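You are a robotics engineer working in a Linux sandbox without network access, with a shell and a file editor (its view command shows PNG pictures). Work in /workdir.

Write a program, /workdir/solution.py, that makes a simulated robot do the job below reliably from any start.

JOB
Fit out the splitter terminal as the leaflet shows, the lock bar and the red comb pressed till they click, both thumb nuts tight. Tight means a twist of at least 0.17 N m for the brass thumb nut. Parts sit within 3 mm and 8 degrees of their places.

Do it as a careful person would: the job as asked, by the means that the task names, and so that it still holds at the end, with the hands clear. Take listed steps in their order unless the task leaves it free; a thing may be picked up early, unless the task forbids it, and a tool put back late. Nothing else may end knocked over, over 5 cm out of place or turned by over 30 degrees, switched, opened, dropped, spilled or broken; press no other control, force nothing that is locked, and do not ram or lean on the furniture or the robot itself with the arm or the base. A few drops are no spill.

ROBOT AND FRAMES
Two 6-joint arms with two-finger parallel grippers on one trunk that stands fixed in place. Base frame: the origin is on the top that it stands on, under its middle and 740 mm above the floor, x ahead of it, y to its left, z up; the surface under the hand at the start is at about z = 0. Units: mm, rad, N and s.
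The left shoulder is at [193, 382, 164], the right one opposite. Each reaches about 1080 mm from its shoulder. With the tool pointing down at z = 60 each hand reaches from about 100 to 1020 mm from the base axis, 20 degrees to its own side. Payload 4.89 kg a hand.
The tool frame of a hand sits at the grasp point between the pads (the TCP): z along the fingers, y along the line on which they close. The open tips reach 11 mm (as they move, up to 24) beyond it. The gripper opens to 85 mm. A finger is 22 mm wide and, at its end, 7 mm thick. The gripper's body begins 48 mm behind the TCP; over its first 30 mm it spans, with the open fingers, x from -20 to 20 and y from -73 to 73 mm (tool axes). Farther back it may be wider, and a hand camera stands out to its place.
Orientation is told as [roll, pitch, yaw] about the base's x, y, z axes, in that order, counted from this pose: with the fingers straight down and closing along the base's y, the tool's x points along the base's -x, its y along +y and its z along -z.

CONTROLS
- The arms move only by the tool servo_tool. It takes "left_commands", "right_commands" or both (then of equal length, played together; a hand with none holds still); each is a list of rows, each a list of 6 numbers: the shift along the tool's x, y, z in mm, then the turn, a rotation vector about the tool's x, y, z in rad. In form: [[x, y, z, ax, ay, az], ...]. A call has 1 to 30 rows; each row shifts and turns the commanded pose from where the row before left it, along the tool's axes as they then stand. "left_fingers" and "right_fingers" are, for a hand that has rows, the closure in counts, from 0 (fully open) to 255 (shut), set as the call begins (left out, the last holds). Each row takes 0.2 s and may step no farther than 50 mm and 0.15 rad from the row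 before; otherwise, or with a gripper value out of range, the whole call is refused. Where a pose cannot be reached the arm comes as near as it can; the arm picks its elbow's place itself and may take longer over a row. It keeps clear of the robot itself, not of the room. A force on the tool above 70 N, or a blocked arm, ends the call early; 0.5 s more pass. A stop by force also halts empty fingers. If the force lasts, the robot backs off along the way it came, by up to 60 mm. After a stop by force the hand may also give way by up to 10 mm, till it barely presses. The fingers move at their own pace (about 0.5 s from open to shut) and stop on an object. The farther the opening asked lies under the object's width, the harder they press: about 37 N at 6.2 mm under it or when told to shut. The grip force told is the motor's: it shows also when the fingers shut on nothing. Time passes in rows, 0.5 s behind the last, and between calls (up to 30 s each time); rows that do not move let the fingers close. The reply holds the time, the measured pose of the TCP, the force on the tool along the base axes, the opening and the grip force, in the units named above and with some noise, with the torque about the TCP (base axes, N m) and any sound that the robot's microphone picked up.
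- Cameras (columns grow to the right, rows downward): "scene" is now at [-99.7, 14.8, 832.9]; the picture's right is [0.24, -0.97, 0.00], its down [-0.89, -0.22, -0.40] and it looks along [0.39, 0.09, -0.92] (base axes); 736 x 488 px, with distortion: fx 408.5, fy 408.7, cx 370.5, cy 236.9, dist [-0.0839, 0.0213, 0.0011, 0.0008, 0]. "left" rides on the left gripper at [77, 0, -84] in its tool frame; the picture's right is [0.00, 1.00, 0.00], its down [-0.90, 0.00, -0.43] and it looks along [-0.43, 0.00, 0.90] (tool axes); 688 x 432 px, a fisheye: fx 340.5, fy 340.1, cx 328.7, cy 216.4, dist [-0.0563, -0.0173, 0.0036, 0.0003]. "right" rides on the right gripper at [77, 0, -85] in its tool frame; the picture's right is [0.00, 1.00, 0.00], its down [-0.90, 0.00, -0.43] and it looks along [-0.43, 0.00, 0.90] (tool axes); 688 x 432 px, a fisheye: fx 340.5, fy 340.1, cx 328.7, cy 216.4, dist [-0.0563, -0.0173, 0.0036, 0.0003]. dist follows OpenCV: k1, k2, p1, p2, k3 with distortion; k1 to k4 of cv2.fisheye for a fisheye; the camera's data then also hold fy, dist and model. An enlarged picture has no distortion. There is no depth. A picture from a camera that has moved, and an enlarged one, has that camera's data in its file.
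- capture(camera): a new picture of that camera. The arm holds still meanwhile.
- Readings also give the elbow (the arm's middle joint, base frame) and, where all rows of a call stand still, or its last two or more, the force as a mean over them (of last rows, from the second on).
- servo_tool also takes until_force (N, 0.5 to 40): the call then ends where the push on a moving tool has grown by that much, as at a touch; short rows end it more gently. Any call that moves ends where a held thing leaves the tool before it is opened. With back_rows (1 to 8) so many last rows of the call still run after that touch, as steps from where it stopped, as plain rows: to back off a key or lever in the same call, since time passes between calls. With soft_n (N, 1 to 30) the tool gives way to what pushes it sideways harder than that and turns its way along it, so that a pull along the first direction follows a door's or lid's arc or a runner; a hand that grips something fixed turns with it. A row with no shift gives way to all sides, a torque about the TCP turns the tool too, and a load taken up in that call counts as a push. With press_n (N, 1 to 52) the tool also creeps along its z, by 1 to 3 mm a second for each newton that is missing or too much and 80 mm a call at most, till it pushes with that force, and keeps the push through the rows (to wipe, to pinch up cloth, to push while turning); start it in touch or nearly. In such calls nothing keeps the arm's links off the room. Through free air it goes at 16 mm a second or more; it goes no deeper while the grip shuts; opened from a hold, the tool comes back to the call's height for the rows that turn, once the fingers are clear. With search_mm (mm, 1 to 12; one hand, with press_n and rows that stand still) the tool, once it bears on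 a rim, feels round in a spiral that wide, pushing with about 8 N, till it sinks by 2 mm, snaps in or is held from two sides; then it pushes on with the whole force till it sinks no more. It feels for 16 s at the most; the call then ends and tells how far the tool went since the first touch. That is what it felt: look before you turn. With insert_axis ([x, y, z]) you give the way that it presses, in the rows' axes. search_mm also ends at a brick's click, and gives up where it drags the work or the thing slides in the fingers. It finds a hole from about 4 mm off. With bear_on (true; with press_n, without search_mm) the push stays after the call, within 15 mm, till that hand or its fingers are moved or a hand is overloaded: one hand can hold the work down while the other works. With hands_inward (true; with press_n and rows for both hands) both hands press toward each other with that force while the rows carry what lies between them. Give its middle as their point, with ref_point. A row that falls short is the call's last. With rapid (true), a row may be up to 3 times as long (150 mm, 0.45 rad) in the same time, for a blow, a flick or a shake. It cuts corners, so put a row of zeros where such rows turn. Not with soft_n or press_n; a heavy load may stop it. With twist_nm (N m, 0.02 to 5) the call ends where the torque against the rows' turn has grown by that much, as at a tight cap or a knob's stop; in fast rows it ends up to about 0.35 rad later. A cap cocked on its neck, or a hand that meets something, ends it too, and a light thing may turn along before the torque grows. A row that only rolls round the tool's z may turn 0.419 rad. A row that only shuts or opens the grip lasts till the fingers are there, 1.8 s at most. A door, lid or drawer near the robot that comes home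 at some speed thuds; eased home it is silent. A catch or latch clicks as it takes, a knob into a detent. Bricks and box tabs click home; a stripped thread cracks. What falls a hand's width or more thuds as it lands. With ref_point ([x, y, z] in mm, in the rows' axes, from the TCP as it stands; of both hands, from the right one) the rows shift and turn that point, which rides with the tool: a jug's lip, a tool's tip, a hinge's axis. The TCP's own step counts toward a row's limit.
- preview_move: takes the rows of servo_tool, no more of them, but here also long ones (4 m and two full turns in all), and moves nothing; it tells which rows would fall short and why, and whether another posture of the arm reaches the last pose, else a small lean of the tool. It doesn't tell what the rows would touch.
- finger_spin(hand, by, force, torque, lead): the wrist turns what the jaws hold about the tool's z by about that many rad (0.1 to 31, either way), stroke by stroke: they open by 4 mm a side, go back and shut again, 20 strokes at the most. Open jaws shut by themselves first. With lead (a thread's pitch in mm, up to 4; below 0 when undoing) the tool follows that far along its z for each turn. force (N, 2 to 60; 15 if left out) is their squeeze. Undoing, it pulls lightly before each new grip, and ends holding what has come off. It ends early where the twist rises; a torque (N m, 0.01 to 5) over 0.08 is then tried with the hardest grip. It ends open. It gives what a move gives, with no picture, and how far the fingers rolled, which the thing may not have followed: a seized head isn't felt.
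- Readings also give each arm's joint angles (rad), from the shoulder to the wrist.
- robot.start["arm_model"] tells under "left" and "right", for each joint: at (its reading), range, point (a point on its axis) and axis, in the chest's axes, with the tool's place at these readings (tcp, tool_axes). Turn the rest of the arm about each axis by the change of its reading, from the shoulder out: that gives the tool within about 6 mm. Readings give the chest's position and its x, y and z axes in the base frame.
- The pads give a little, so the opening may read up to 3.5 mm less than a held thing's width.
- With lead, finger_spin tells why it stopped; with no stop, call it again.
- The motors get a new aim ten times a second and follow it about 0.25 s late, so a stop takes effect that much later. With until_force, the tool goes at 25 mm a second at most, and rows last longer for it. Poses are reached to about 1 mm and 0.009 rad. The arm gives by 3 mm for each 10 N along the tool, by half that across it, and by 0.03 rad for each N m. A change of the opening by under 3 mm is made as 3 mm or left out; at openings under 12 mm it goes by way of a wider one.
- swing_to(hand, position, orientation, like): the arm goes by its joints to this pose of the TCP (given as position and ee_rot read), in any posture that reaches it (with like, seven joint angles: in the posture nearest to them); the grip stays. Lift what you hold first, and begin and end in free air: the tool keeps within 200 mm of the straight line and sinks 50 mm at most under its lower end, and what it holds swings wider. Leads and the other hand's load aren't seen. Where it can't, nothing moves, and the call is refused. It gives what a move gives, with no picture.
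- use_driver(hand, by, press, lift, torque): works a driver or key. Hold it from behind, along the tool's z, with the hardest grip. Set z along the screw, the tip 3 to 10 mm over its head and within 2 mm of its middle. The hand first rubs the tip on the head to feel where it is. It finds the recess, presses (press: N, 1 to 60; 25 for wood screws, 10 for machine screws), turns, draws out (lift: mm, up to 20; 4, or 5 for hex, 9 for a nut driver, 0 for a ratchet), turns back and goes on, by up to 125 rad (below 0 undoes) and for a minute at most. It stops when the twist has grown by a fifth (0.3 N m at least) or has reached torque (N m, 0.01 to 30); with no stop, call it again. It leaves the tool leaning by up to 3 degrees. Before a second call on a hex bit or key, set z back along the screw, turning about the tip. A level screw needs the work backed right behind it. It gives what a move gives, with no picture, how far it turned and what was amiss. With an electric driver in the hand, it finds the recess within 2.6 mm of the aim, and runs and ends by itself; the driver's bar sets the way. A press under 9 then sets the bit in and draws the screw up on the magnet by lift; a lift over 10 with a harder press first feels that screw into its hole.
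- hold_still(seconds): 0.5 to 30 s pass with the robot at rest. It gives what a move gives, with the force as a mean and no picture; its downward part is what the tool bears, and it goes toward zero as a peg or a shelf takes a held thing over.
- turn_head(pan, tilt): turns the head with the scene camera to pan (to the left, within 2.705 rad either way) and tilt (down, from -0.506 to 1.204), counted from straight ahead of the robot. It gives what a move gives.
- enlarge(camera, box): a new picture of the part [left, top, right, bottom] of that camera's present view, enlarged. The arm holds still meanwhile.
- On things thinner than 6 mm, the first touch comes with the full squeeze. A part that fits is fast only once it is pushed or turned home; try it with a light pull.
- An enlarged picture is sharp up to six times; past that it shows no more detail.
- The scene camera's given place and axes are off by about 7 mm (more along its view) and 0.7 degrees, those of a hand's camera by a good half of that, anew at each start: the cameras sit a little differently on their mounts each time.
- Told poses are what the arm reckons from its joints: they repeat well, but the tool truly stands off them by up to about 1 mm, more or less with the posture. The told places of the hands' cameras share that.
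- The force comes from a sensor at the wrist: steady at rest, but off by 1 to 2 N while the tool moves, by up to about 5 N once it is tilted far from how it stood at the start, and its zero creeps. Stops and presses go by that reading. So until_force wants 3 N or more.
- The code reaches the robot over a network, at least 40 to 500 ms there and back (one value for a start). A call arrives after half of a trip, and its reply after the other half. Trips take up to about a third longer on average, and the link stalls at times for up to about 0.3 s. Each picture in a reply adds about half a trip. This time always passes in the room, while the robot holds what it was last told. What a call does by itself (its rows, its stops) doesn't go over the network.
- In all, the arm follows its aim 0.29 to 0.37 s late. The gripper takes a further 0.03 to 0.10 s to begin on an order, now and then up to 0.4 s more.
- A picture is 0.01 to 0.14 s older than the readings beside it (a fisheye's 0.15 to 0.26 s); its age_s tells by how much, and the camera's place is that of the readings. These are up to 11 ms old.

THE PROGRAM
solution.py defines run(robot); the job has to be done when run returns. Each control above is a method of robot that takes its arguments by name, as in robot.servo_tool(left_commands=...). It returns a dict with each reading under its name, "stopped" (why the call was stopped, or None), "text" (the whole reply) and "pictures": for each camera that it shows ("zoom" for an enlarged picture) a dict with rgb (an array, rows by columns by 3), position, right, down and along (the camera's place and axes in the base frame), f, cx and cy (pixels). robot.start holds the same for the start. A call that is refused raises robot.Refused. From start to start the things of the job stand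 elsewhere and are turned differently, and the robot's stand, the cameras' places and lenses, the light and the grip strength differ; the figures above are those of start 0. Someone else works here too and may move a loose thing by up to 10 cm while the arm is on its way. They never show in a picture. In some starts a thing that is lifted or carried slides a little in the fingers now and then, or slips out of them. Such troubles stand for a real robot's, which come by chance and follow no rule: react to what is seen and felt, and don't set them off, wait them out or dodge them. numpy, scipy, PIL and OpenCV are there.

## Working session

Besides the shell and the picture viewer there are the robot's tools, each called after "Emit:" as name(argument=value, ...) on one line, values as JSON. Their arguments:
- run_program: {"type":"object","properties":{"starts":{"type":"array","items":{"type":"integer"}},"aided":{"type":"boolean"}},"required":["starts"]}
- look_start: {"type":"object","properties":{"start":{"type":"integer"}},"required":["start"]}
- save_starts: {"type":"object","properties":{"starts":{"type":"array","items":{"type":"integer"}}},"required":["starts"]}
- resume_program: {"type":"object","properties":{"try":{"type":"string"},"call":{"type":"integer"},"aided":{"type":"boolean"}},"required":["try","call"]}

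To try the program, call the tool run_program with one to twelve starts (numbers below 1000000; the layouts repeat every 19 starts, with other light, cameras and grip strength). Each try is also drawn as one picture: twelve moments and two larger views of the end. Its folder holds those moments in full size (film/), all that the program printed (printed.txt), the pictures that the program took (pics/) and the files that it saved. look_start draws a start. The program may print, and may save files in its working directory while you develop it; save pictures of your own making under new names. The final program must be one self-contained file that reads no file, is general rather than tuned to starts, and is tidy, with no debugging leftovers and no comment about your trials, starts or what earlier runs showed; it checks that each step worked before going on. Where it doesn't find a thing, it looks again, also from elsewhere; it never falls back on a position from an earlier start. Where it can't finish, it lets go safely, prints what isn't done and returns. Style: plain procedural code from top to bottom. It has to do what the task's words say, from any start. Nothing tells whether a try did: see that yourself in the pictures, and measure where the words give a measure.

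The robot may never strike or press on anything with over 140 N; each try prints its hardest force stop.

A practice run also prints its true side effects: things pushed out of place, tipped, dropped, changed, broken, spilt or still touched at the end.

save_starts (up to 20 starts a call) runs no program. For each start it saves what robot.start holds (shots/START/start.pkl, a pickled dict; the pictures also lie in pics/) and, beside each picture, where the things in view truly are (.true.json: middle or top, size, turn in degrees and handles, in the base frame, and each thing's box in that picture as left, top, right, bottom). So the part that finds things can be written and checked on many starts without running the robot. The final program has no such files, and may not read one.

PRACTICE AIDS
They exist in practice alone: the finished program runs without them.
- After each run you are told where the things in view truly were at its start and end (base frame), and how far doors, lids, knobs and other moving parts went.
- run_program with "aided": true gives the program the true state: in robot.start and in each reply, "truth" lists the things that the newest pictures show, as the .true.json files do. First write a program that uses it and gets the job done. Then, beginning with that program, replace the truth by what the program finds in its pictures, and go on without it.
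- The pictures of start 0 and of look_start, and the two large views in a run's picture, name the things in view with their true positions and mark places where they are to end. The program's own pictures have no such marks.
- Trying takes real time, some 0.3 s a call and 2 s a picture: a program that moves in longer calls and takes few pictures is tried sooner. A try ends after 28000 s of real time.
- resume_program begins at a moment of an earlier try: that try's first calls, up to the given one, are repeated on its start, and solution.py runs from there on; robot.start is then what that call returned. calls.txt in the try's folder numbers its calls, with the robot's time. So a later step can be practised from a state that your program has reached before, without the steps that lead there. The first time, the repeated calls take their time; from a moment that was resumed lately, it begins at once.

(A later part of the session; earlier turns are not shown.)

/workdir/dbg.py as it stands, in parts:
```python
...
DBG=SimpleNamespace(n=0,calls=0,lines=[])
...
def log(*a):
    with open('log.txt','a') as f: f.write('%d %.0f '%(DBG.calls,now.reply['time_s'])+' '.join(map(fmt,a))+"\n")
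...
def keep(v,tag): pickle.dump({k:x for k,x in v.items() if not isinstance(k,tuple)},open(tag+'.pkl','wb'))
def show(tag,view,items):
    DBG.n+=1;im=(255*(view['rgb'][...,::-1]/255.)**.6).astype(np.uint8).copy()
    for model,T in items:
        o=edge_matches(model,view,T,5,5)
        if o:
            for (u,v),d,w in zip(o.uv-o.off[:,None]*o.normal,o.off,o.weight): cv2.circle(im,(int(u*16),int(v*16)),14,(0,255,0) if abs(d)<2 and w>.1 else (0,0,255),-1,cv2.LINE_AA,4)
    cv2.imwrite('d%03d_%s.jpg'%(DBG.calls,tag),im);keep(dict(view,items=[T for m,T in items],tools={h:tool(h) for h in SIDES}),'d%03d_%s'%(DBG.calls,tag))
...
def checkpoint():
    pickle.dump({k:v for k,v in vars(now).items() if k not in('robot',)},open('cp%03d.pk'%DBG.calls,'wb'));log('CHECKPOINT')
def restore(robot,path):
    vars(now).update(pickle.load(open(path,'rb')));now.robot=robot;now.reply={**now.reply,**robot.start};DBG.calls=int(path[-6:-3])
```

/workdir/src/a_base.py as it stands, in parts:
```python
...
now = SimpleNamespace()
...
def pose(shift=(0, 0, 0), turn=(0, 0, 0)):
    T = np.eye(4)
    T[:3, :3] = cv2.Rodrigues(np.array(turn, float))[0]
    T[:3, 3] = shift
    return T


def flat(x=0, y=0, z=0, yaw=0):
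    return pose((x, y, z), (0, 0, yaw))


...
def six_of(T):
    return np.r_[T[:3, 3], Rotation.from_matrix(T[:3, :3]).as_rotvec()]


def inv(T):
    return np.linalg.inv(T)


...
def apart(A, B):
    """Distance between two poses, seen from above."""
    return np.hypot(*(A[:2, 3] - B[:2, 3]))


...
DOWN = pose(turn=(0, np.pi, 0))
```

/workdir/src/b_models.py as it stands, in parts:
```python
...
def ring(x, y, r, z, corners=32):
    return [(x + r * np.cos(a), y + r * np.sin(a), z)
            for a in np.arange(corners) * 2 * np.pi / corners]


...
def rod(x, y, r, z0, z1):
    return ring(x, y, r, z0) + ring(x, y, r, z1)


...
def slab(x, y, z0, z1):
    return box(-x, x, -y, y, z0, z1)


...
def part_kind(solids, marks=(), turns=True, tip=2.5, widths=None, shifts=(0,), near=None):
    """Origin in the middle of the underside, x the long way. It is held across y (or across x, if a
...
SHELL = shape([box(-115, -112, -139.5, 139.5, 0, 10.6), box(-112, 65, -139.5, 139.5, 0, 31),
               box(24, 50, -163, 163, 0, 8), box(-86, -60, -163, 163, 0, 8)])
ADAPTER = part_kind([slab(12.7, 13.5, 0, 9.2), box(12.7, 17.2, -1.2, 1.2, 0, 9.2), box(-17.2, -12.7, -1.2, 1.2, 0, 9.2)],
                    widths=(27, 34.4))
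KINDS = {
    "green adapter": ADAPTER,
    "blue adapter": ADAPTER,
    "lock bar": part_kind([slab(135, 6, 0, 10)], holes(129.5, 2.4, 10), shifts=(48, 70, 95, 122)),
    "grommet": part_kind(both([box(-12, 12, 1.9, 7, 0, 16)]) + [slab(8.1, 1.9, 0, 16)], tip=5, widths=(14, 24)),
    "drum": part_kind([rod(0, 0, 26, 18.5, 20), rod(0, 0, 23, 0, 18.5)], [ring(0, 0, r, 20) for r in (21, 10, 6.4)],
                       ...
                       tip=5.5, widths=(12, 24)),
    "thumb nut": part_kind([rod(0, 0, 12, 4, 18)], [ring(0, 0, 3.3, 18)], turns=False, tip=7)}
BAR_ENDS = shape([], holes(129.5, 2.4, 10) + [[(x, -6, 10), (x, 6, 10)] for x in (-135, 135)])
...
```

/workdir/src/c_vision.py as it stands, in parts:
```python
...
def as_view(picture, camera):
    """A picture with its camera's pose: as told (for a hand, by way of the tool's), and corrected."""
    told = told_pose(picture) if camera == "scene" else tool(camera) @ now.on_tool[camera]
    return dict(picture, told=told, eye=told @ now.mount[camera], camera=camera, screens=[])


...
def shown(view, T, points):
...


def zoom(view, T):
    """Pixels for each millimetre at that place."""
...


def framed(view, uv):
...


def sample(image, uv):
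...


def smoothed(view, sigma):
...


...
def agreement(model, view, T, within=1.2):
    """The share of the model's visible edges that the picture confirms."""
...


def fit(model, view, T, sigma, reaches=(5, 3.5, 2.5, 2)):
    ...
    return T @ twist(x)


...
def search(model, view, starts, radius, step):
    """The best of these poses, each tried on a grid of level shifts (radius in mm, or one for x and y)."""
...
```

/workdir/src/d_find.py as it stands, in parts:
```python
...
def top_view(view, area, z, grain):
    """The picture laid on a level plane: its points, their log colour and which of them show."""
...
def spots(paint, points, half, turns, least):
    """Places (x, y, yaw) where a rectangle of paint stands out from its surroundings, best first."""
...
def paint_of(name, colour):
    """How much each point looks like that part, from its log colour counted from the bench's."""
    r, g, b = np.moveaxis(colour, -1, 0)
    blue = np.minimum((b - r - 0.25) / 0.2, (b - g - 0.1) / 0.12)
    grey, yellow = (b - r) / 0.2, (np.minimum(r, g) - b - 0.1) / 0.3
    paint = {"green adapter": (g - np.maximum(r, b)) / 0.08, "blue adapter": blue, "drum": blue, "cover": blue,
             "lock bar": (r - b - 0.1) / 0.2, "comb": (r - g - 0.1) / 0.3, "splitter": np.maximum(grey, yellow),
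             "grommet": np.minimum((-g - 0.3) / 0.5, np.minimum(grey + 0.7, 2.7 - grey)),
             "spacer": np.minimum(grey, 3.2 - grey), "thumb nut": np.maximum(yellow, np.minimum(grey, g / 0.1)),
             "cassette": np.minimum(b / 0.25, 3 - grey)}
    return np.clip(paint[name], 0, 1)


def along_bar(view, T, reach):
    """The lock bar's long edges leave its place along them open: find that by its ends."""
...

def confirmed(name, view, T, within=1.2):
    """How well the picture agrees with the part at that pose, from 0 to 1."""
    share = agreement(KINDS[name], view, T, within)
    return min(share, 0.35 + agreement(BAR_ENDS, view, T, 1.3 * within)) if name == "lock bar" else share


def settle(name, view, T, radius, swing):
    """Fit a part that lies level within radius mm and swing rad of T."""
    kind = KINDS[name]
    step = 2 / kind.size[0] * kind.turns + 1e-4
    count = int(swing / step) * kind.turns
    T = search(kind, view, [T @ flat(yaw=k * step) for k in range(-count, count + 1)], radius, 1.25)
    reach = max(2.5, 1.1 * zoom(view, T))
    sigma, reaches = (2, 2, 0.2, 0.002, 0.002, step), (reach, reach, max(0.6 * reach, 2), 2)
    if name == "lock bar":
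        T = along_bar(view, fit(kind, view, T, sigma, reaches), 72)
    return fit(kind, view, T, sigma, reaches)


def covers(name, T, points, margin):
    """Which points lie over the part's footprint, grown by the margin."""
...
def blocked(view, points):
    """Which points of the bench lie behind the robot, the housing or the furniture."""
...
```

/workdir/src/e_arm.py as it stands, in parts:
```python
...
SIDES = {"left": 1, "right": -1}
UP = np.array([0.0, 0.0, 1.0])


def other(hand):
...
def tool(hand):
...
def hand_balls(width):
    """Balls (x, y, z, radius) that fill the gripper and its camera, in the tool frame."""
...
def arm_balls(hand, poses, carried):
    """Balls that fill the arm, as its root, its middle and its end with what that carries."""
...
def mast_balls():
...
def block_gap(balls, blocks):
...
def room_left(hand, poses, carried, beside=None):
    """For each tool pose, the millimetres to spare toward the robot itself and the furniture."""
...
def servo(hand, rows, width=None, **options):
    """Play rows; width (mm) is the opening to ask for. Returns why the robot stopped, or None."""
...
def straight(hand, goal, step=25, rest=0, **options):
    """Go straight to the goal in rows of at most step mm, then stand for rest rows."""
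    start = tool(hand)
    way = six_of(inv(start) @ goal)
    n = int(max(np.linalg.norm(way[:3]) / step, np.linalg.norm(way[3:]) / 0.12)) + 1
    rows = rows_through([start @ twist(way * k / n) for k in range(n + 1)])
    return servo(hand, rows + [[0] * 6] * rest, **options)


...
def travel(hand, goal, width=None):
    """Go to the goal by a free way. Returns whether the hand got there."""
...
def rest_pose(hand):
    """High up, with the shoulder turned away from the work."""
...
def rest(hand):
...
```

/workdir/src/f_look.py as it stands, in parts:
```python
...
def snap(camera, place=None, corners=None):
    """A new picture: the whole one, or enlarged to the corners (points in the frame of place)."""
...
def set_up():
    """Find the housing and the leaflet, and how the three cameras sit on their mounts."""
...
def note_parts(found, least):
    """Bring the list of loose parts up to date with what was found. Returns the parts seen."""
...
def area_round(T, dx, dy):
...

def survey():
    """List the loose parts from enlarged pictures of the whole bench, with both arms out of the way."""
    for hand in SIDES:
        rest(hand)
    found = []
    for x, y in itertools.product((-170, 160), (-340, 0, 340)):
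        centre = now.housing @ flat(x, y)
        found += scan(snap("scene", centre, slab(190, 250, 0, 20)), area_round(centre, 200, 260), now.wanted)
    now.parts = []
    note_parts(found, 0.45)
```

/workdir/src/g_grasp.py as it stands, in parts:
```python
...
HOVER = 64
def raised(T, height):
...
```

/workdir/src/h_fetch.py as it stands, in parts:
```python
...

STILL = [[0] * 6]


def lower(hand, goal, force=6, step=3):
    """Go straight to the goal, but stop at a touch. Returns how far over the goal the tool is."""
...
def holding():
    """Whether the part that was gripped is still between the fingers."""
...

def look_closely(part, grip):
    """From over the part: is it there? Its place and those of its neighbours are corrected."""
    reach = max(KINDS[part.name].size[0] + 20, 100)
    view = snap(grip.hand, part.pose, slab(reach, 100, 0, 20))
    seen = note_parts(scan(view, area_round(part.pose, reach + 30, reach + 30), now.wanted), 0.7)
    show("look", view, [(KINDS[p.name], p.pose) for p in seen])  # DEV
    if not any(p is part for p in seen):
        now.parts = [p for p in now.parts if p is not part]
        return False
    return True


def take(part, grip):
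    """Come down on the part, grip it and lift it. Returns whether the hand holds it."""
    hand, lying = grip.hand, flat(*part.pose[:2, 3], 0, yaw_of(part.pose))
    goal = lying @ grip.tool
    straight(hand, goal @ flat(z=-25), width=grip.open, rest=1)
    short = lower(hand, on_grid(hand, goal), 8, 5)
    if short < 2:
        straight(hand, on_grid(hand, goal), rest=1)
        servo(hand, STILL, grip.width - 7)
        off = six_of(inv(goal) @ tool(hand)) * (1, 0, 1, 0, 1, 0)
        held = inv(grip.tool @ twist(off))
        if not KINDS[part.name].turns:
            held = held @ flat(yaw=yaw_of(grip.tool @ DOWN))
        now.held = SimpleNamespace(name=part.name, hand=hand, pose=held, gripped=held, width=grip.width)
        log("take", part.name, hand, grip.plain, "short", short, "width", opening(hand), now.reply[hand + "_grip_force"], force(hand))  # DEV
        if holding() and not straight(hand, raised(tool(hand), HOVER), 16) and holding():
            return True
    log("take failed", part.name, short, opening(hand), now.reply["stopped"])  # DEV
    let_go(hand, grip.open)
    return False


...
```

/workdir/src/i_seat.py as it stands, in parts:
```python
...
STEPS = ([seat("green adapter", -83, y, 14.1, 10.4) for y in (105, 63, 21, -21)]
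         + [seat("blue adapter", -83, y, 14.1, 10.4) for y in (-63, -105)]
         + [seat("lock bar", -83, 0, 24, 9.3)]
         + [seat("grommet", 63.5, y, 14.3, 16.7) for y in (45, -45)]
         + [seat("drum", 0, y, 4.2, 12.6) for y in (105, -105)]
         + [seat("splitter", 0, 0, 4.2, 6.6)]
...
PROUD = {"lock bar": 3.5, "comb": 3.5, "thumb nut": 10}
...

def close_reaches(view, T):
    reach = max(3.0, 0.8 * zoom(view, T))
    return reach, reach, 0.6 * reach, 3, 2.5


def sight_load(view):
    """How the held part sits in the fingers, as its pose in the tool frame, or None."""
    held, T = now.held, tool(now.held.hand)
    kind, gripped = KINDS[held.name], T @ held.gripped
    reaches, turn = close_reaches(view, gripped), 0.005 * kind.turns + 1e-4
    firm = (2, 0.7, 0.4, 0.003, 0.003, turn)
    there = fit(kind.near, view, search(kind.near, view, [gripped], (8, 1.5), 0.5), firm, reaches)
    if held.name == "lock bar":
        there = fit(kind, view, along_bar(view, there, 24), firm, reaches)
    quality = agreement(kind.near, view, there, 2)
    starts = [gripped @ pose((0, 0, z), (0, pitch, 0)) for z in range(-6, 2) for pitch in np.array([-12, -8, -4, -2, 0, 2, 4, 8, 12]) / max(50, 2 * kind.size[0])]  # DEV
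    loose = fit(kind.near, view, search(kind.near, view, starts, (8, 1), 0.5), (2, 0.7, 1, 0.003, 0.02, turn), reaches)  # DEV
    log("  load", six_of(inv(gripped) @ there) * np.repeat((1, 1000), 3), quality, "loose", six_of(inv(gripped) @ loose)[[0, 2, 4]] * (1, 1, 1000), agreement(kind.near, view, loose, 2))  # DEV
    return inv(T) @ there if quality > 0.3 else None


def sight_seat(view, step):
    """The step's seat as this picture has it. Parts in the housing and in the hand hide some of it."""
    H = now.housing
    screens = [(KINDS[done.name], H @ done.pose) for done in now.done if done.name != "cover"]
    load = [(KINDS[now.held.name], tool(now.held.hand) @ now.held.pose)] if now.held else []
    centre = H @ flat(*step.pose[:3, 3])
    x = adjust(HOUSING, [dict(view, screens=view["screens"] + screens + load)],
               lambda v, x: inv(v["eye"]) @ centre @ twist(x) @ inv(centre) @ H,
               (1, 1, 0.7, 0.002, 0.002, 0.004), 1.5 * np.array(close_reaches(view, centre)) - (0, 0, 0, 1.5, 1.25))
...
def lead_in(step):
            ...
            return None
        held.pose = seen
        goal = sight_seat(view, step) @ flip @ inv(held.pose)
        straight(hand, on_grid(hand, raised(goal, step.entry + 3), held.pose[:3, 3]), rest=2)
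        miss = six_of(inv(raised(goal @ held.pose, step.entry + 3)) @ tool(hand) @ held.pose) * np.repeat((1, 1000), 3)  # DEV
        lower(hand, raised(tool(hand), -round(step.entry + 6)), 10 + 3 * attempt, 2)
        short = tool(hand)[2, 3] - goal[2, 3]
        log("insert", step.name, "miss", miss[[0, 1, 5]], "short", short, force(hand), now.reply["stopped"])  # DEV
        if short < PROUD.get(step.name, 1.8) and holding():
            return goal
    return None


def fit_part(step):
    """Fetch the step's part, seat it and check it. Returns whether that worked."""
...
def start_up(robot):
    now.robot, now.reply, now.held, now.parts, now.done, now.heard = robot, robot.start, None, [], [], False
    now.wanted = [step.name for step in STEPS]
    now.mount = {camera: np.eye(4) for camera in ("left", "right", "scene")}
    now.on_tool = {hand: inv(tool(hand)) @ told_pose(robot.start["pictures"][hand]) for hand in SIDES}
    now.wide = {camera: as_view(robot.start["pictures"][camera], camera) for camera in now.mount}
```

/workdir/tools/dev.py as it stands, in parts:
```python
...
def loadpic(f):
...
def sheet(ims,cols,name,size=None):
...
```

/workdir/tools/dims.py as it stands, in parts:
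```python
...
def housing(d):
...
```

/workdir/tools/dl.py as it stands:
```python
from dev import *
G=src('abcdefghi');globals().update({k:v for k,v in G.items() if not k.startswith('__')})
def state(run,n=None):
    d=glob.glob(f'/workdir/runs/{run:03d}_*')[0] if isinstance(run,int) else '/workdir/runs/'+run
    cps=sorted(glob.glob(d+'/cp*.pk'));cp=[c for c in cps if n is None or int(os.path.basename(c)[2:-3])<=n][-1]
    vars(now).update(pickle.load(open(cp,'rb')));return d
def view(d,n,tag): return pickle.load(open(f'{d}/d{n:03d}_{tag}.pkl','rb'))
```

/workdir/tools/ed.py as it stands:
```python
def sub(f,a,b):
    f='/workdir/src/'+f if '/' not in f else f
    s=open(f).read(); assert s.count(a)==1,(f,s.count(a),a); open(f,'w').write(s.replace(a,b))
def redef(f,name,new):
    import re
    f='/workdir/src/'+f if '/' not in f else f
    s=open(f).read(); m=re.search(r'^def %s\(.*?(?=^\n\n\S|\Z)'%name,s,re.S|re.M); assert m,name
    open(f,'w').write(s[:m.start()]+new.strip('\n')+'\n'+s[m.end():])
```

```bash
cd /workdir; cat > exp.py <<'E'
RESUME=''
def run(robot):
    if RESUME: restore(robot,RESUME)
    else:
        start_up(robot);set_up();survey()
        log([(p.name[:7],round(p.quality*100)) for p in now.parts]);checkpoint()
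    for step in STEPS[len(now.done):]:
        if not fit_part(step): log('FAILED',step.name);print('FAILED',len(now.done),step.name);break
        now.done.append(step);now.wanted.remove(step.name);checkpoint()
    else: print('DONE')
E
cd tools; cat > e1.py <<'E'
from ed import *
sub('b_models.py','''part_kind([rod(0, 0, 12, 4, 18)], [ring(0, 0, 3.3, 18)], turns=False, tip=7)}''',
 '''part_kind([rod(0, 0, 12.2, 4.5, 18)], [ring(0, 0, 3.3, 18)], turns=False, tip=7, widths=(24.8,))}''')
redef('d_find.py','confirmed','''
def confirmed(name, view, T, within=1.2):
    """How well the picture agrees with the part at that pose, from 0 to 1."""
    share = agreement(model_for(name, view, T), view, T, within)
    return min(share, 0.35 + agreement(BAR_ENDS, view, T, 1.3 * within)) if name == "lock bar" else share
''')
sub('d_find.py','def confirmed(','''def model_for(name, view, T):
    return KINDS[name].near if zoom(view, T) > 2.2 else KINDS[name]


def confirmed(''')
sub('d_find.py','''    return fit(kind, view, T, sigma, reaches)


def covers''','''    return fit(model_for(name, view, T), view, fit(kind, view, T, sigma, reaches), sigma, reaches[2:])


def covers''')
redef('d_find.py','scan','''
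def scan(view, area, names, by_colour=True):
    """The parts of these kinds that the picture shows within the area, as (quality, name, pose).
    Glare can take a part's colour away: without by_colour, any patch of sharp edges is tried."""
    view = dict(view, screens=view["screens"] + [(SHELL, now.housing)])
    points, colour, seen = top_view(view, area, 9, 2.0)
    seen[seen] = ~blocked(view, points[seen])
    if seen.sum() < 100:
        return []
    usual = np.median(colour[seen], 0)
    levels = np.clip((colour - usual) * seen[..., None] * 128 + 128.5, 0, 255).astype(np.uint8)
    bench = usual + cv2.medianBlur(levels, 91) / 128 - 1
    contrast = cv2.morphologyEx(colour, cv2.MORPH_GRADIENT, np.ones((3, 3))).max(-1)
    edges = np.clip((contrast - 0.2) / 0.2, 0, 1) * cv2.erode(seen.astype(np.uint8), np.ones((5, 5)))
    for part in now.parts:
        edges[covers(part.name, part.pose, points, 8)] = 0
    eye, found = view["eye"][:3, 3], []
    for name in sorted(set(names), key=lambda name: (-KINDS[name].size[0], name)):
        kind = KINDS[name]
        half = np.array({"cover": (12, 6), "drum": (18, 18)}.get(name, kind.size[:2]))
        turns = np.linspace(0, np.pi, int(half[0] / 2) if kind.turns else 1, endpoint=False)
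        if by_colour:
            paint = paint_of(name, colour - bench) * seen
            patch = cv2.connectedComponents((paint > 0.5).astype(np.uint8))[1]
            paint *= (np.bincount(patch.ravel())[patch] < 3 * np.prod(half + 5)) | (patch == 0)
            places = spots(paint, points, half, turns, 0.3)
        else:
            places = spots(edges, points, half + 4, turns, 0.1)
        for x, y, yaw in places[:8]:
            ground = bench[int((y - area[2]) / 2), int((x - area[0]) / 2)]
            x, y = eye[:2] + ((x, y) - eye[:2]) * (eye[2] - 0.8 * kind.size[2]) / (eye[2] - 9)
            if any(quality > 0.55 and covers(*part, (x, y, 0), 5) for quality, *part in found):
                continue
            T = settle(name, view, flat(x, y, 0, yaw), (5 if by_colour else 9) + half / 8,
                       np.pi / 2 if half[0] < 21 else 12 / half[0])
            if block_gap(np.r_[T[:2, 3], 4, 0][None, None], now.shell)[0] < 4:
                continue
            grid = np.linspace(-0.8, 0.8, 7)
            uv = shown(view, T, [[(a * half[0], b * half[1], kind.size[2]) for a in grid] for b in grid])
            likeness = paint_of(name, np.log(sample(smoothed(view, 0.8), uv) ** 2 + 4) - ground) * framed(view, uv)
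            least = 0 if by_colour or "adapter" in name else 0.8
            doubt = 0.7 ** sum(ghost.name == name and apart(ghost.pose, T) < 8 for ghost in now.ghosts)
            found.append((confirmed(name, view, T) * np.clip(likeness.mean() / 0.45, least, 1) * doubt, name, T))
    return found
''')
redef('f_look.py','survey','''
def missing():
    """The kinds of which fewer parts are known than are still wanted."""
    return {name for name in now.wanted if sum(p.name == name for p in now.parts) < now.wanted.count(name)}


def survey():
    """List the loose parts from enlarged pictures of the whole bench, with both arms out of the way."""
    for hand in SIDES:
        rest(hand)
    centres = [now.housing @ flat(x, y) for x in (-170, 160) for y in (-340, 0, 340)]
    tiles = [(snap("scene", centre, slab(190, 250, 0, 20)), area_round(centre, 200, 260)) for centre in centres]
    now.parts = []
    found = [part for view, area in tiles for part in scan(view, area, now.wanted)]
    note_parts(found, 0.45)
    if missing():
        log("by edges", missing())  # DEV
        note_parts(found + [part for view, area in tiles for part in scan(view, area, missing(), False)], 0.45)
    for k, (view, area) in enumerate(tiles):  # DEV
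        keep(view, "d%03d_tile%d" % (DBG.calls, k))  # DEV


def look_down_at(spot, height):
    """Bring a hand's camera over that spot of the bench. Returns the hand, or None."""
    for hand in sorted(SIDES, key=lambda hand: -SIDES[hand] * spot[1, 3]):
        goals = np.array([spot @ flat(0, 0, height, k * np.pi / 4) @ flat(-15) @ DOWN for k in range(8)])
        room = room_left(hand, goals, hand_balls(85), rest_pose(other(hand)))
        if room.max() > 0 and rest(other(hand)) and travel(hand, goals[room.argmax()], 85):
            servo(hand, STILL * 2)
            return hand
    return None


def hunt(name):
    """Go over the bench with the hands' cameras till a part of that kind is found."""
    for spot in sorted((now.housing @ flat(x, y) for x in (-380, -190, 0, 150) for y in range(-480, 481, 160)),
                       key=lambda T: apart(T, now.last_seen)):
        if any(p.name == name for p in now.parts):
            return
        hand = look_down_at(spot, 150)
        if hand:
            view, area = snap(hand, spot, slab(130, 130, 0, 20)), area_round(spot, 170, 170)
            found = scan(view, area, now.wanted)
            note_parts(found, 0.55)
            seen = note_parts(found + scan(view, area, [name], False), 0.5)
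            show("hunt", view, [(KINDS[p.name], p.pose) for p in seen])  # DEV
''')
sub('h_fetch.py','''STILL = [[0] * 6]


''','''''')
sub('e_arm.py','''UP = np.array([0.0, 0.0, 1.0])
''','''UP = np.array([0.0, 0.0, 1.0])
STILL = [[0] * 6]
''')
sub('e_arm.py','[[0] * 6] * rest','STILL * rest')
redef('h_fetch.py','look_closely','''
def look_closely(part, hand):
    """From over the part: is it there? Its place and those of its neighbours are corrected."""
    reach = max(KINDS[part.name].size[0] + 20, 100)
    view, area = snap(hand, part.pose, slab(reach, 100, 0, 20)), area_round(part.pose, reach + 30, reach + 30)
    T = settle(part.name, dict(view, screens=view["screens"] + [(SHELL, now.housing)]), part.pose, 8, 0.1)
    quality = confirmed(part.name, view, T)
    seen = note_parts(scan(view, area, now.wanted) + [(quality, part.name, T)] * int(quality > 0.55), 0.7)
    show("look", view, [(KINDS[p.name], p.pose) for p in seen])  # DEV
    log("look", part.name, quality, part.quality)  # DEV
    if any(p is part for p in seen):
        return True
    now.parts = [p for p in now.parts if p is not part]
    now.ghosts.append(part)
    now.last_seen = part.pose
    if part.name in missing():
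        note_parts(scan(view, area, [part.name], False), 0.55)
    return False
''')
sub('h_fetch.py','look_closely(part, grip):\n            log','look_closely(part, grip.hand):\n            log')
sub('h_fetch.py','''            survey()
''','''            survey()
            hunt(name)
''')
sub('h_fetch.py','''        if holding() and not straight(hand, raised(tool(hand), HOVER), 16) and holding():
            return True
''','''        if holding() and grip.plain:
            sight_grip()
        if holding() and not straight(hand, raised(tool(hand), HOVER), 16) and holding():
            return True
''')
sub('h_fetch.py','''def take(part, grip):''','''def close_reaches(view, T):
    reach = max(3.0, 0.8 * zoom(view, T))
    return reach, reach, 0.6 * reach, 3, 2.5


def fit_load(view, starts, radius, sigma):
    """The held part near one of these poses: how well the picture agrees, and its pose in the tool frame."""
    name, T = now.held.name, tool(now.held.hand)
    model, reaches = KINDS[name].near, close_reaches(view, T)
    sigma = (*sigma, 0.005 * KINDS[name].turns + 1e-4)
    there = fit(model, view, search(model, view, [T @ start for start in starts], radius, 0.5), sigma, reaches)
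    if name == "lock bar" and radius[0] > 2:
        there = fit(model, view, along_bar(view, there, 24), sigma, reaches)
    return agreement(model, view, there, 2), inv(T) @ there


def sight_grip():
    """Measure how the part sits in the fingers while it still stands where it lay."""
    held = now.held
    x, y, z = KINDS[held.name].size
    view = snap(held.hand, tool(held.hand) @ held.pose, slab(x + 45, y + 45, 0, z))
    quality, seen = fit_load(view, [held.pose], (6, 1.5), (2, 0.7, 0.4, 0.003, 0.003))
    log("  grip", six_of(inv(held.pose) @ seen) * np.repeat((1, 1000), 3), quality)  # DEV
    show("grip", view, [(KINDS[held.name].near, tool(held.hand) @ seen)])  # DEV
    if quality > 0.4:
        held.pose = held.gripped = seen


def take(part, grip):''')
sub('i_seat.py','''def close_reaches(view, T):
    reach = max(3.0, 0.8 * zoom(view, T))
    return reach, reach, 0.6 * reach, 3, 2.5


''','')
redef('i_seat.py','sight_load','''
def sight_load(view):
    """The held part's pose in the tool frame, or None: as it was gripped, or slid down, or along."""
    gripped, notch = now.held.gripped, 1 / max(25, KINDS[now.held.name].size[0])
    slid = [gripped @ pose((0, 0, z), (0, k * notch, 0)) for z in np.arange(-9, 3.1, 0.75) for k in (0, -1, 1, -2, 2, -4, 4)]
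    guesses = [(0, fit_load(view, [gripped], (0, 0), (0.5, 0.5, 0.3, 0.003, 0.003))),
               (0.05, fit_load(view, slid[::7], (0, 1), (0.3, 0.5, 1.5, 0.003, 0.005))),
               (0.12, fit_load(view, [gripped], (8, 1.5), (2, 0.7, 0.4, 0.003, 0.003))),
               (0.14, fit_load(view, slid, (2, 1), (1, 0.5, 1.5, 0.003, 0.02)))]
    _, (quality, seen) = max(guesses, key=lambda guess: guess[1][0] - guess[0])
    log("  load", six_of(inv(gripped) @ seen) * np.repeat((1, 1000), 3), quality, *[(six_of(inv(gripped) @ g[1])[[0, 2, 4]] * (1, 1, 1000)).round(1).tolist() + [round(float(g[0]), 2)] for _, g in guesses])  # DEV
    return seen if quality > 0.3 else None
''')
sub('i_seat.py','''        if short < PROUD.get(step.name, 1.8) and holding():
            return goal
''','''        if attempt and PROUD.get(step.name, 2.5) <= short < step.entry + 3 and holding():
            servo(hand, STILL * 3, press_n=12, search_mm=3)
            short = tool(hand)[2, 3] - goal[2, 3]
            log("search", short, (tool(hand) - goal)[:2, 3], now.reply["stopped"])  # DEV
        if short < PROUD.get(step.name, 2.5) and holding():
            return goal
''')
sub('i_seat.py','''    now.wanted = [step''','''    now.ghosts, now.last_seen = [], flat(300)
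    now.wanted = [step''')
E
python e1.py; cd ..; ./mk; grep -n "now.ghosts\|last_seen" src/*.py | wc -l
```

```text
5
```

```bash
cd /workdir/tools; cat > d12.py <<'E'
from dl import *
for run in ['022_start22','022_start19','022_start20','022_start21']:
    d='/workdir/runs/'+run;cp=sorted(glob.glob(d+'/cp*.pk'))[0];n=int(cp[-6:-3]);state(run,n);now.ghosts=[]
    old=now.parts;balls=np.vstack([mast_balls()[0,:12]]+[np.hstack(arm_balls(h,tool(h)[None],hand_balls(85))[0])[0] for h in SIDES])
    centres=[now.housing@flat(x,y) for x in (-170,160) for y in (-340,0,340)]
    tiles=[(dict(as_view(loadpic(f'{d}/pics/{n-5+k:03d}_zoom'),'scene'),balls=balls),area_round(c,200,260)) for k,c in enumerate(centres)]
    print(run,len(old),[(p.name[:5],round(p.quality*100)) for p in old])
    for name in KINDS:
        if name=='blue adapter':continue
        now.parts=[p for p in old if p.name!=name];t=time.time()
        f=[x for v,a in tiles for x in scan(v,a,[name],False)]
        print('  ',name,'%.0fs'%(time.time()-t),' '.join('%d%s'%(100*q,'*'*any(p.name==name and apart(p.pose,T)<4 for p in old)) for q,_,T in sorted(f,key=lambda x:-x[0])[:7]))
E
python d12.py
```

```text
Traceback (most recent call last):
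  File "/workdir/tools/d12.py", line 6, in <module>
    tiles=[(dict(as_view(loadpic(f'{d}/pics/{n-5+k:03d}_zoom'),'scene'),balls=balls),area_round(c,200,260)) for k,c in enumerate(centres)]
                         ~~~~~~~^^^^^^^^^^^^^^^^^^^^^^^^^^^^^^
  File "/workdir/tools/dev.py", line 11, in loadpic
    p=json.load(open(f+'.json')); p['rgb']=cv2.imread(f+'.png')[...,::-1].copy(); return p
                ~~~~^^^^^^^^^^^
FileNotFoundError: [Errno 2] No such file or directory: '/workdir/runs/022_start22/pics/033_zoom.json'
```

```bash
cd /workdir/tools; ls ../runs/022_start22/pics | head -40 | tr '\n' ' '; sed -i "s|loadpic(f'{d}/pics/{n-5+k:03d}_zoom')|loadpic([f for f in sorted(glob.glob(d+'/pics/*zoom.png')) if int(os.path.basename(f)[:3])<=n+0][-6:][k])|" d12.py; head -45 ../runs/022_start22/calls.txt | tail -16 | cut -c1-100
```

```text
000_left.json 000_left.png 000_right.json 000_right.png 000_scene.json 000_scene.png 007_zoom.json 007_zoom.png 011_zoom.json 011_zoom.png 015_zoom.json 015_zoom.png 019_zoom.json 019_zoom.png 024_zoom.json 024_zoom.png 028_zoom.json 028_zoom.png 032_zoom.json 032_zoom.png 036_zoom.json 036_zoom.png 040_scene.json 040_scene.png 041_zoom.json 041_zoom.png 042_zoom.json 042_zoom.png 043_zoom.json 043_zoom.png 044_zoom.json 044_zoom.png 046_zoom.json 046_zoom.png 047_zoom.json 047_zoom.png 048_zoom.json 048_zoom.png 053_zoom.json 053_zoom.png 30 61.3 s turn_head
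31 61.5 s capture
32 61.7 s enlarge
33 64.4 s enlarge
34 65.9 s enlarge
35 68.7 s enlarge
36 71.5 s enlarge
37 73.2 s enlarge
38 74.5 s enlarge
39 83.8 s servo_tool
40 84.8 s servo_tool
41 84.9 s enlarge
42 88.6 s servo_tool
43 90.6 s servo_tool
44 91.8 s servo_tool
45 93.6 s servo_tool
```

```bash
cd /workdir/tools; python - <<'E'
s=open('d12.py').read()
s=s.replace("[f for f in sorted(glob.glob(d+'/pics/*zoom.png')) if int(os.path.basename(f)[:3])<=n+0][-6:][k]","[f for f in sorted(glob.glob(d+'/pics/*zoom.png')) if f>sorted(glob.glob(d+'/pics/*scene.png'))[1]][1+k]")
open('d12.py','w').write(s)
E
python d12.py
```

```text
022_start22 18 [('lock ', 97), ('casse', 91), ('drum', 98), ('drum', 97), ('blue ', 91), ('blue ', 89), ('comb', 87), ('green', 85), ('gromm', 82), ('green', 80), ('gromm', 80), ('thumb', 78), ('green', 75), ('thumb', 72), ('space', 70), ('space', 66), ('cover', 48), ('green', 53)]
   green adapter 4s 79* 77* 53* 52* 45 34 3
   lock bar 9s 96* 88* 55 48 47 42 41
   grommet 4s 66 51 51 48 43 42 40
   drum 3s 34 31 29 29 28 22 21
   splitter 4s 44 24 22 20 20 19 18
   spacer 2s 70* 69* 67* 59 55 55 47
   cassette 6s 90* 30 25 24 20 20 19
   comb 4s 71* 65 58 50 48 45 42
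   cover 21s 44* 27 25 24 24 24 23
   thumb nut 2s 72* 71* 66* 65* 65* 64* 45
022_start19 19 [('lock ', 96), ('drum', 97), ('blue ', 96), ('drum', 93), ('gromm', 95), ('casse', 83), ('blue ', 88), ('space', 90), ('thumb', 89), ('green', 87), ('cover', 73), ('green', 82), ('comb', 79), ('space', 81), ('thumb', 80), ('split', 72), ('gromm', 77), ('green', 75), ('green', 66)]
   green adapter 4s 83* 81* 76* 66* 42 42 7
   lock bar 10s 47 45 44 44 43 43 43
   grommet 4s 95* 94* 91* 90* 81* 50 45
   drum 3s 98* 93* 31 19 17 11 10
   splitter 4s 40 38 25 24 23 22 22
   spacer 2s 85* 57 47 41 38 38 38
   cassette 9s 83* 32 16 15 14 12 12
   comb 4s 73* 66* 53 44 43 39 38
   cover 20s 71* 63* 42 22 21 20 20
   thumb nut 2s 87* 80* 50 48 34 31 30
022_start20 19 [('lock ', 100), ('blue ', 100), ('split', 94), ('drum', 97), ('drum', 96), ('gromm', 98), ('green', 95), ('casse', 83), ('comb', 88), ('green', 88), ('cover', 76), ('blue ', 86), ('thumb', 85), ('green', 80), ('gromm', 81), ('green', 79), ('space', 81), ('thumb', 74), ('space', 71)]
   green adapter 3s 94* 91* 87* 80* 78* 7 0
   lock bar 7s 94* 55* 54 50 49 48 43
   grommet 3s 55 49 39 35 32 30 30
   drum 2s 34 33 32 27 26 25 23
   splitter 3s 95* 30 30 28 23 22 21
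   spacer 2s 81* 74* 72* 63 53 40 39
   cassette 7s 83* 21 19 19 19 18 17
   comb 4s 90* 66 43 41 41 41 39
   cover 20s 76* 60* 38 29 23 21 21
   thumb nut 2s 84* 75* 74* 71* 24 24 24
022_start21 18 [('lock ', 96), ('drum', 99), ('drum', 98), ('green', 96), ('casse', 79), ('gromm', 86), ('comb', 84), ('green', 82), ('thumb', 83), ('blue ', 82), ('blue ', 81), ('gromm', 80), ('space', 81), ('green', 78), ('thumb', 79), ('cover', 64), ('space', 70), ('green', 55)]
   green adapter 4s 93* 90* 79* 78* 73* 68 68
   lock bar 10s 93* 51 50* 50 50 50 50
   grommet 3s 60 48 42 37 37 36 36
   drum 3s 98* 38 33 30 26 21 20
   splitter 4s 53 31 29 26 22 22 20
   spacer 2s 79* 68* 60 46 41 40 37
   cassette 7s 78* 23 22 22 19 18 18
   comb 4s 86* 59 55 54 47 47 46
   cover 21s 64* 63* 62* 30 30 28 27
   thumb nut 2s 77* 76* 68* 34 32 30 29
```

```bash
cd /workdir/tools; cat > d13.py <<'E'
from dl import *
def tiles_of(run):
    d='/workdir/runs/'+run;cp=sorted(glob.glob(d+'/cp*.pk'))[0];n=int(cp[-6:-3]);state(run,n);now.ghosts=[]
    balls=np.vstack([mast_balls()[0,:12]]+[np.hstack(arm_balls(h,tool(h)[None],hand_balls(85))[0])[0] for h in SIDES])
    centres=[now.housing@flat(x,y) for x in (-170,160) for y in (-340,0,340)]
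    fs=[f for f in sorted(glob.glob(d+'/pics/*zoom.png')) if f>sorted(glob.glob(d+'/pics/*scene.png'))[1]][1:7]
    return [(dict(as_view(loadpic(f),'scene'),balls=balls),area_round(c,200,260)) for f,c in zip(fs,centres)]
if __name__=='__main__':
  ims=[]
  for view,area in tiles_of(sys.argv[1]):
    view=dict(view,screens=view["screens"]+[(SHELL,now.housing)])
    points,colour,seen=top_view(view,area,9,2.0);seen[seen]=~blocked(view,points[seen])
    contrast=cv2.morphologyEx(colour,cv2.MORPH_GRADIENT,np.ones((3,3))).max(-1)
    edges=np.clip((contrast-0.2)/0.2,0,1)*cv2.erode(seen.astype(np.uint8),np.ones((5,5)))
    im=(255*(np.exp(colour)[...,::-1]/265)**.6*(.5+.5*seen[...,None])).astype(np.uint8)
    ims.append(cv2.resize(np.hstack([im,np.dstack([(edges*255).astype(np.uint8)]*3)]),None,fx=1.5,fy=1.5))
  sheet(ims,3,'/workdir/v/a.png')
E
rm -f ../v/*; python d13.py 022_start22
```

```text
(no output)
```

View /workdir/v/a.png

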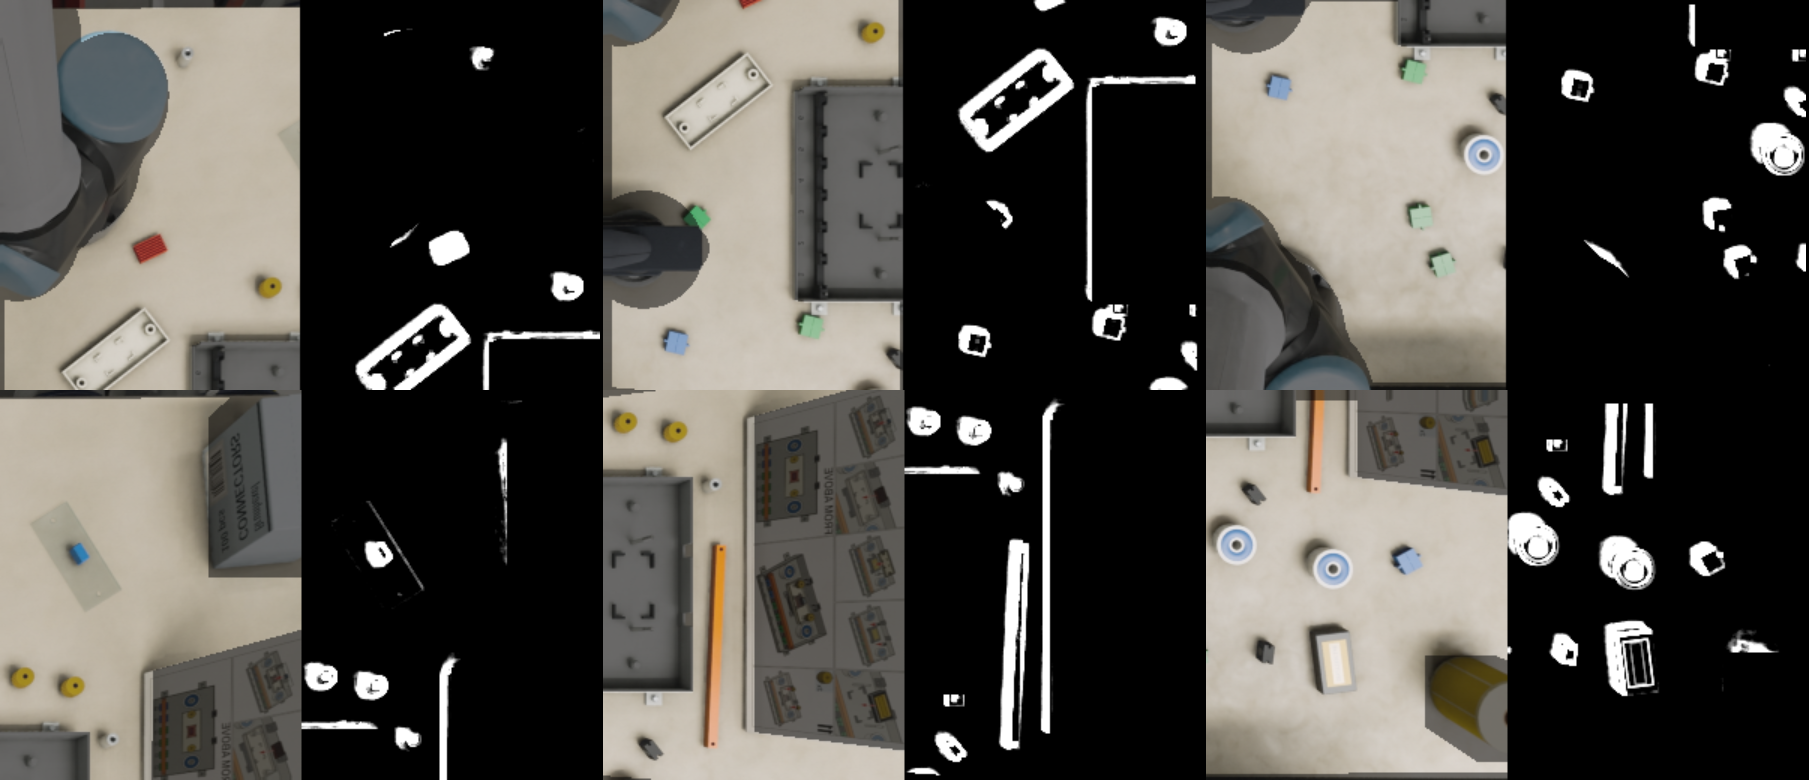

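```bash
cd /workdir/tools; cat > e1.py <<'E'
from ed import *
sub('d_find.py','''    for part in now.parts:
        edges[covers''','''    fixed = block_gap(np.pad(points[edges > 0], ((0, 0), (0, 1)))[:, None], now.shell + now.furniture)
    edges[edges > 0] *= fixed > 8
    for part in now.parts:
        edges[covers''')
sub('d_find.py','''(5 if by_colour else 9) + half / 8,
                       np.pi / 2 if half[0] < 21 else 12 / half[0])''','''(5 + half / 8) * wide,
                       np.pi / 2 if half[0] < 21 else 12 * wide / half[0])''')
sub('d_find.py','''    eye, found = view["eye"][:3, 3], []
''','''    eye, found, wide = view["eye"][:3, 3], [], 1 if by_colour else 2.2
''')
sub('d_find.py','''            least = 0 if by_colour or "adapter" in name else 0.8
''','''            least = 0 if "adapter" in name or by_colour and name != "splitter" else 0.8
''')
sub('d_find.py','''"comb": (r - g - 0.1) / 0.3, "splitter": np.maximum(grey, yellow),
             "grommet": np.minimum((-g - 0.3) / 0.5, np.minimum(grey + 0.7, 2.7 - grey)),''','''"comb": (r - g - 0.1) / 0.3,
             "grommet": black, "splitter": np.max([black, grey, yellow], 0),''')
sub('d_find.py','''    paint = {"green''','''    black = np.minimum((-g - 0.3) / 0.5, np.minimum(grey + 0.7, 2.7 - grey))
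    paint = {"green''')
E
python e1.py; cat > d12.py <<'E'
from d13 import *
for run in ['022_start22','022_start19','022_start20','022_start21']:
    tiles=tiles_of(run);now.parts=[];f=[x for v,a in tiles for x in scan(v,a,now.wanted)];note_parts(f,.45);old=now.parts
    print(run,len(old),[(p.name[:5],round(p.quality*100)) for p in old if p.quality<.7 or p.name=='splitter'])
    for name in KINDS:
        if name=='blue adapter':continue
        now.parts=[p for p in old if p.name!=name];t=time.time()
        f=[x for v,a in tiles for x in scan(v,a,[name],False)]
        print('  ',name,'%.0fs'%(time.time()-t),' '.join('%d%s'%(100*q,'*'*any(p.name==name and apart(p.pose,T)<4 for p in old)) for q,_,T in sorted(f,key=lambda x:-x[0])[:7]),end='|')
    print()
E
python d12.py
```

```text
022_start22 18 [('thumb', 67), ('space', 67), ('cover', 48), ('green', 53)]
   green adapter 3s 84* 84* 79* 77* 53* 52* 2|   lock bar 21s 96* 89* 52 45 44 44 42|   grommet 3s 81* 81* 80* 77* 47 38 37|   drum 2s 40 39 37 34 33 33 28|   splitter 9s 71 30 28 28 28 28 27|   spacer 2s 70* 69* 67* 55 53 53 53|   cassette 16s 90* 40 31 27 27 25 23|   comb 4s 72* 71* 67 57 53 48 48|   cover 26s 45* 37 36 36 36 29 28|   thumb nut 2s 72* 71* 66* 65* 65* 64* 47|
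022_start19 19 [('split', 75), ('green', 65)]
   green adapter 4s 83* 81* 77* 76* 74* 66* 26|   lock bar 21s 96* 79* 60 51 47 47 44|   grommet 3s 95* 81* 58 56 40 38 37|   drum 2s 98* 93* 34 22 19 16 15|   splitter 6s 42 33 33 21 20 20 19|   spacer 2s 85* 85* 54 54 50 49 48|   cassette 15s 83* 47* 18 17 17 17 16|   comb 4s 73* 66* 49 45 44 44 43|   cover 21s 71* 63* 25 20 20 20 20|   thumb nut 2s 87* 80* 53 48 43 40 37|
022_start20 19 [('split', 72)]
   green adapter 3s 94* 91* 87* 78* 78* 8 8|   lock bar 20s 99* 94* 57 56 56 47 47|   grommet 3s 98* 62 51 44 43 43 41|   drum 2s 95* 39 37 35 24 23 23|   splitter 5s 95 38 38 33 32 29 29|   spacer 2s 81* 74* 74* 40 40 39 39|   cassette 19s 83* 39 36 31 29 28 27|   comb 4s 90* 66 50 49 49 48 48|   cover 25s 76* 61* 60* 28 26 24 23|   thumb nut 1s 84* 75* 74* 71* 46 46 43|
022_start21 18 [('cover', 64), ('green', 55)]
   green adapter 3s 94* 93* 91* 91* 82* 78* 73*|   lock bar 18s 96* 93* 52 52 51 51 51|   grommet 3s 86* 82* 80* 60 46 44 40|   drum 2s 98* 42 39 35 24 18 15|   splitter 8s 67 40 35 34 30 29 29|   spacer 2s 79* 68* 63 55 55 54 54|   cassette 20s 78* 28 24 24 19 18 18|   comb 4s 86* 59 58 53 49 48 47|   cover 23s 63* 63* 59* 27 27 27 26|   thumb nut 2s 76* 76* 70* 39 39 39 39|
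```

```bash
cd /workdir/tools; cat > e1.py <<'E'
from ed import *
sub('d_find.py','''"grommet": black, "splitter": np.max([black, grey, yellow], 0),''','''"grommet": black, "splitter": np.maximum(grey, yellow),''')
redef('d_find.py','scan','''
def colour_patches(name, half, points, paint):
    """Places (x, y, yaw, how far off that may be) where the part's colour shows."""
    patch = cv2.connectedComponents((paint > 0.5).astype(np.uint8))[1]
    paint = paint * ((np.bincount(patch.ravel())[patch] < 3 * np.prod(half + 5)) | (patch == 0))
    turns = np.linspace(0, np.pi, int(half[0] / 2) if KINDS[name].turns else 1, endpoint=False)
    return [(*place, 5 + min(half[0] / 4, 10)) for place in spots(paint, points, half, turns, 0.3)[:8]]


def edge_patches(half, points, colour, seen):
    """The same for any patch of sharp edges that is large enough and belongs to nothing known."""
    edges = cv2.morphologyEx(colour, cv2.MORPH_GRADIENT, np.ones((3, 3))).max(-1) > 0.25
    edges &= cv2.erode(seen.astype(np.uint8), np.ones((5, 5))) > 0
    edges[edges] = block_gap(np.pad(points[edges], ((0, 0), (0, 1)))[:, None], now.shell + now.furniture) > 8
    for part in now.parts:
        edges &= ~covers(part.name, part.pose, points, 8)
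    count, patch = cv2.connectedComponents(cv2.dilate(edges.astype(np.uint8), np.ones((3, 3))))
    places = []
    for k in range(1, count):
        (x, y), sides, angle = cv2.minAreaRect(points[patch == k][:, :2].astype(np.float32))
        if max(sides) > 1.3 * half[0] and min(sides) > 1.2 * half[1]:
            yaw = np.radians(angle + 90 * (sides[1] > sides[0]))
            places.append((x, y, yaw, np.clip(max(sides) / 2 - half[0] + 6, 10, 26)))
    return places[:14]


def scan(view, area, names, by_colour=True):
    """The parts of these kinds that the picture shows within the area, as (quality, name, pose).
    Glare can take a part's colour away: without by_colour, its edges alone count."""
    view = dict(view, screens=view["screens"] + [(SHELL, now.housing)])
    points, colour, seen = top_view(view, area, 9, 2.0)
    seen[seen] = ~blocked(view, points[seen])
    if seen.sum() < 100:
        return []
    usual = np.median(colour[seen], 0)
    levels = np.clip((colour - usual) * seen[..., None] * 128 + 128.5, 0, 255).astype(np.uint8)
    bench = usual + cv2.medianBlur(levels, 91) / 128 - 1
    eye, found = view["eye"][:3, 3], []
    for name in sorted(set(names), key=lambda name: (-KINDS[name].size[0], name)):
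        kind = KINDS[name]
        half = np.array({"cover": (12, 6), "drum": (18, 18)}.get(name, kind.size[:2]))
        for x, y, yaw, radius in (colour_patches(name, half, points, paint_of(name, colour - bench) * seen)
                                  if by_colour else edge_patches(half, points, colour, seen)):
            ground = sample(bench, [[((x - area[0]) / 2, (y - area[2]) / 2)]])
            x, y = eye[:2] + ((x, y) - eye[:2]) * (eye[2] - 0.8 * kind.size[2]) / (eye[2] - 9)
            if any(quality > 0.6 and covers(*part, (x, y, 0), 5) for quality, *part in found):
                continue
            T = settle(name, view, flat(x, y, 0, yaw), radius, np.pi / 2 if half[0] < 21 else 14 / half[0])
            if block_gap(np.r_[T[:2, 3], 4, 0][None, None], now.shell)[0] < 4:
                continue
            grid = np.linspace(-0.8, 0.8, 7)
            uv = shown(view, T, [[(a * half[0], b * half[1], kind.size[2]) for a in grid] for b in grid])
            likeness = paint_of(name, np.log(sample(smoothed(view, 0.8), uv) ** 2 + 4) - ground) * framed(view, uv)
            least = 0 if by_colour or kind is ADAPTER else 0.8
            doubt = 0.7 ** sum(ghost.name == name and apart(ghost.pose, T) < 8 for ghost in now.ghosts)
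            found.append((confirmed(name, view, T) * np.clip(likeness.mean() / 0.45, least, 1) * doubt, name, T))
    return found
''')
E
python e1.py; python d12.py
```

```text
022_start22 18 [('thumb', 67), ('space', 67), ('cover', 48), ('green', 53)]
   green adapter 3s 84* 84* 79* 78* 52* 3 2|   lock bar 2s 96* 48|   grommet 3s 82* 81* 81* 77* 64* 56 40|   drum 2s 97* 97* 96* 24 21 13 12|   splitter 2s 71 13 10 9 7|   spacer 2s 70* 70* 65* 46 45 45 40|   cassette 1s 90* 88* 14|   comb 3s 72* 57 45 44 40 36 35|   cover 51s 47* 47* 39 37 30 30 29|   thumb nut 1s 72* 70* 68* 66* 65* 65* 45|
022_start19 19 [('split', 94), ('green', 65)]
   green adapter 3s 87* 81* 76* 74* 74* 67* 66*|   lock bar 2s 96* 51|   grommet 3s 95* 94* 91* 90* 76* 66 60|   drum 1s 96* 92* 23 18 11 11 9|   splitter 1s 94* 88* 11 10 8|   spacer 2s 87* 83* 57 57 56 52 50|   cassette 2s 83*|   comb 3s 91 83 53 42 41 40 38|   cover 57s 72* 60* 41* 33 27 26 23|   thumb nut 1s 88* 80* 48 39 38 37 33|
022_start20 19 [('split', 95)]
   green adapter 3s 93* 87* 79* 76* 46 2 1|   lock bar 2s 99* 57|   grommet 3s 98* 81* 49 49 41 40 40|   drum 1s 96* 96* 95* 95* 20 19 12|   splitter 1s 95* 11 10 10 9 8|   spacer 2s 81* 74* 70* 53 51 49 47|   cassette 1s 83*|   comb 2s 85* 62 40 39 35 34 34|   cover 52s 75* 60* 36 35 31 30 26|   thumb nut 1s 77* 75* 75* 45 43 40 37|
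022_start21 18 [('cover', 64), ('green', 55)]
   green adapter 2s 93* 92* 91* 90* 82* 78* 73*|   lock bar 1s 95* 51|   grommet 3s 86* 80* 71 62 54 48 48|   drum 1s 99* 98* 97* 28 27 24 14|   splitter 1s 68 10 10 8|   spacer 2s 74* 72* 55 54 53 52 52|   cassette 1s 78* 16|   comb 3s 86* 54 52 51 39 38 38|   cover 47s 63* 62* 59* 31 29 28 25|   thumb nut 1s 80* 77* 70* 52 45 41 38|
```

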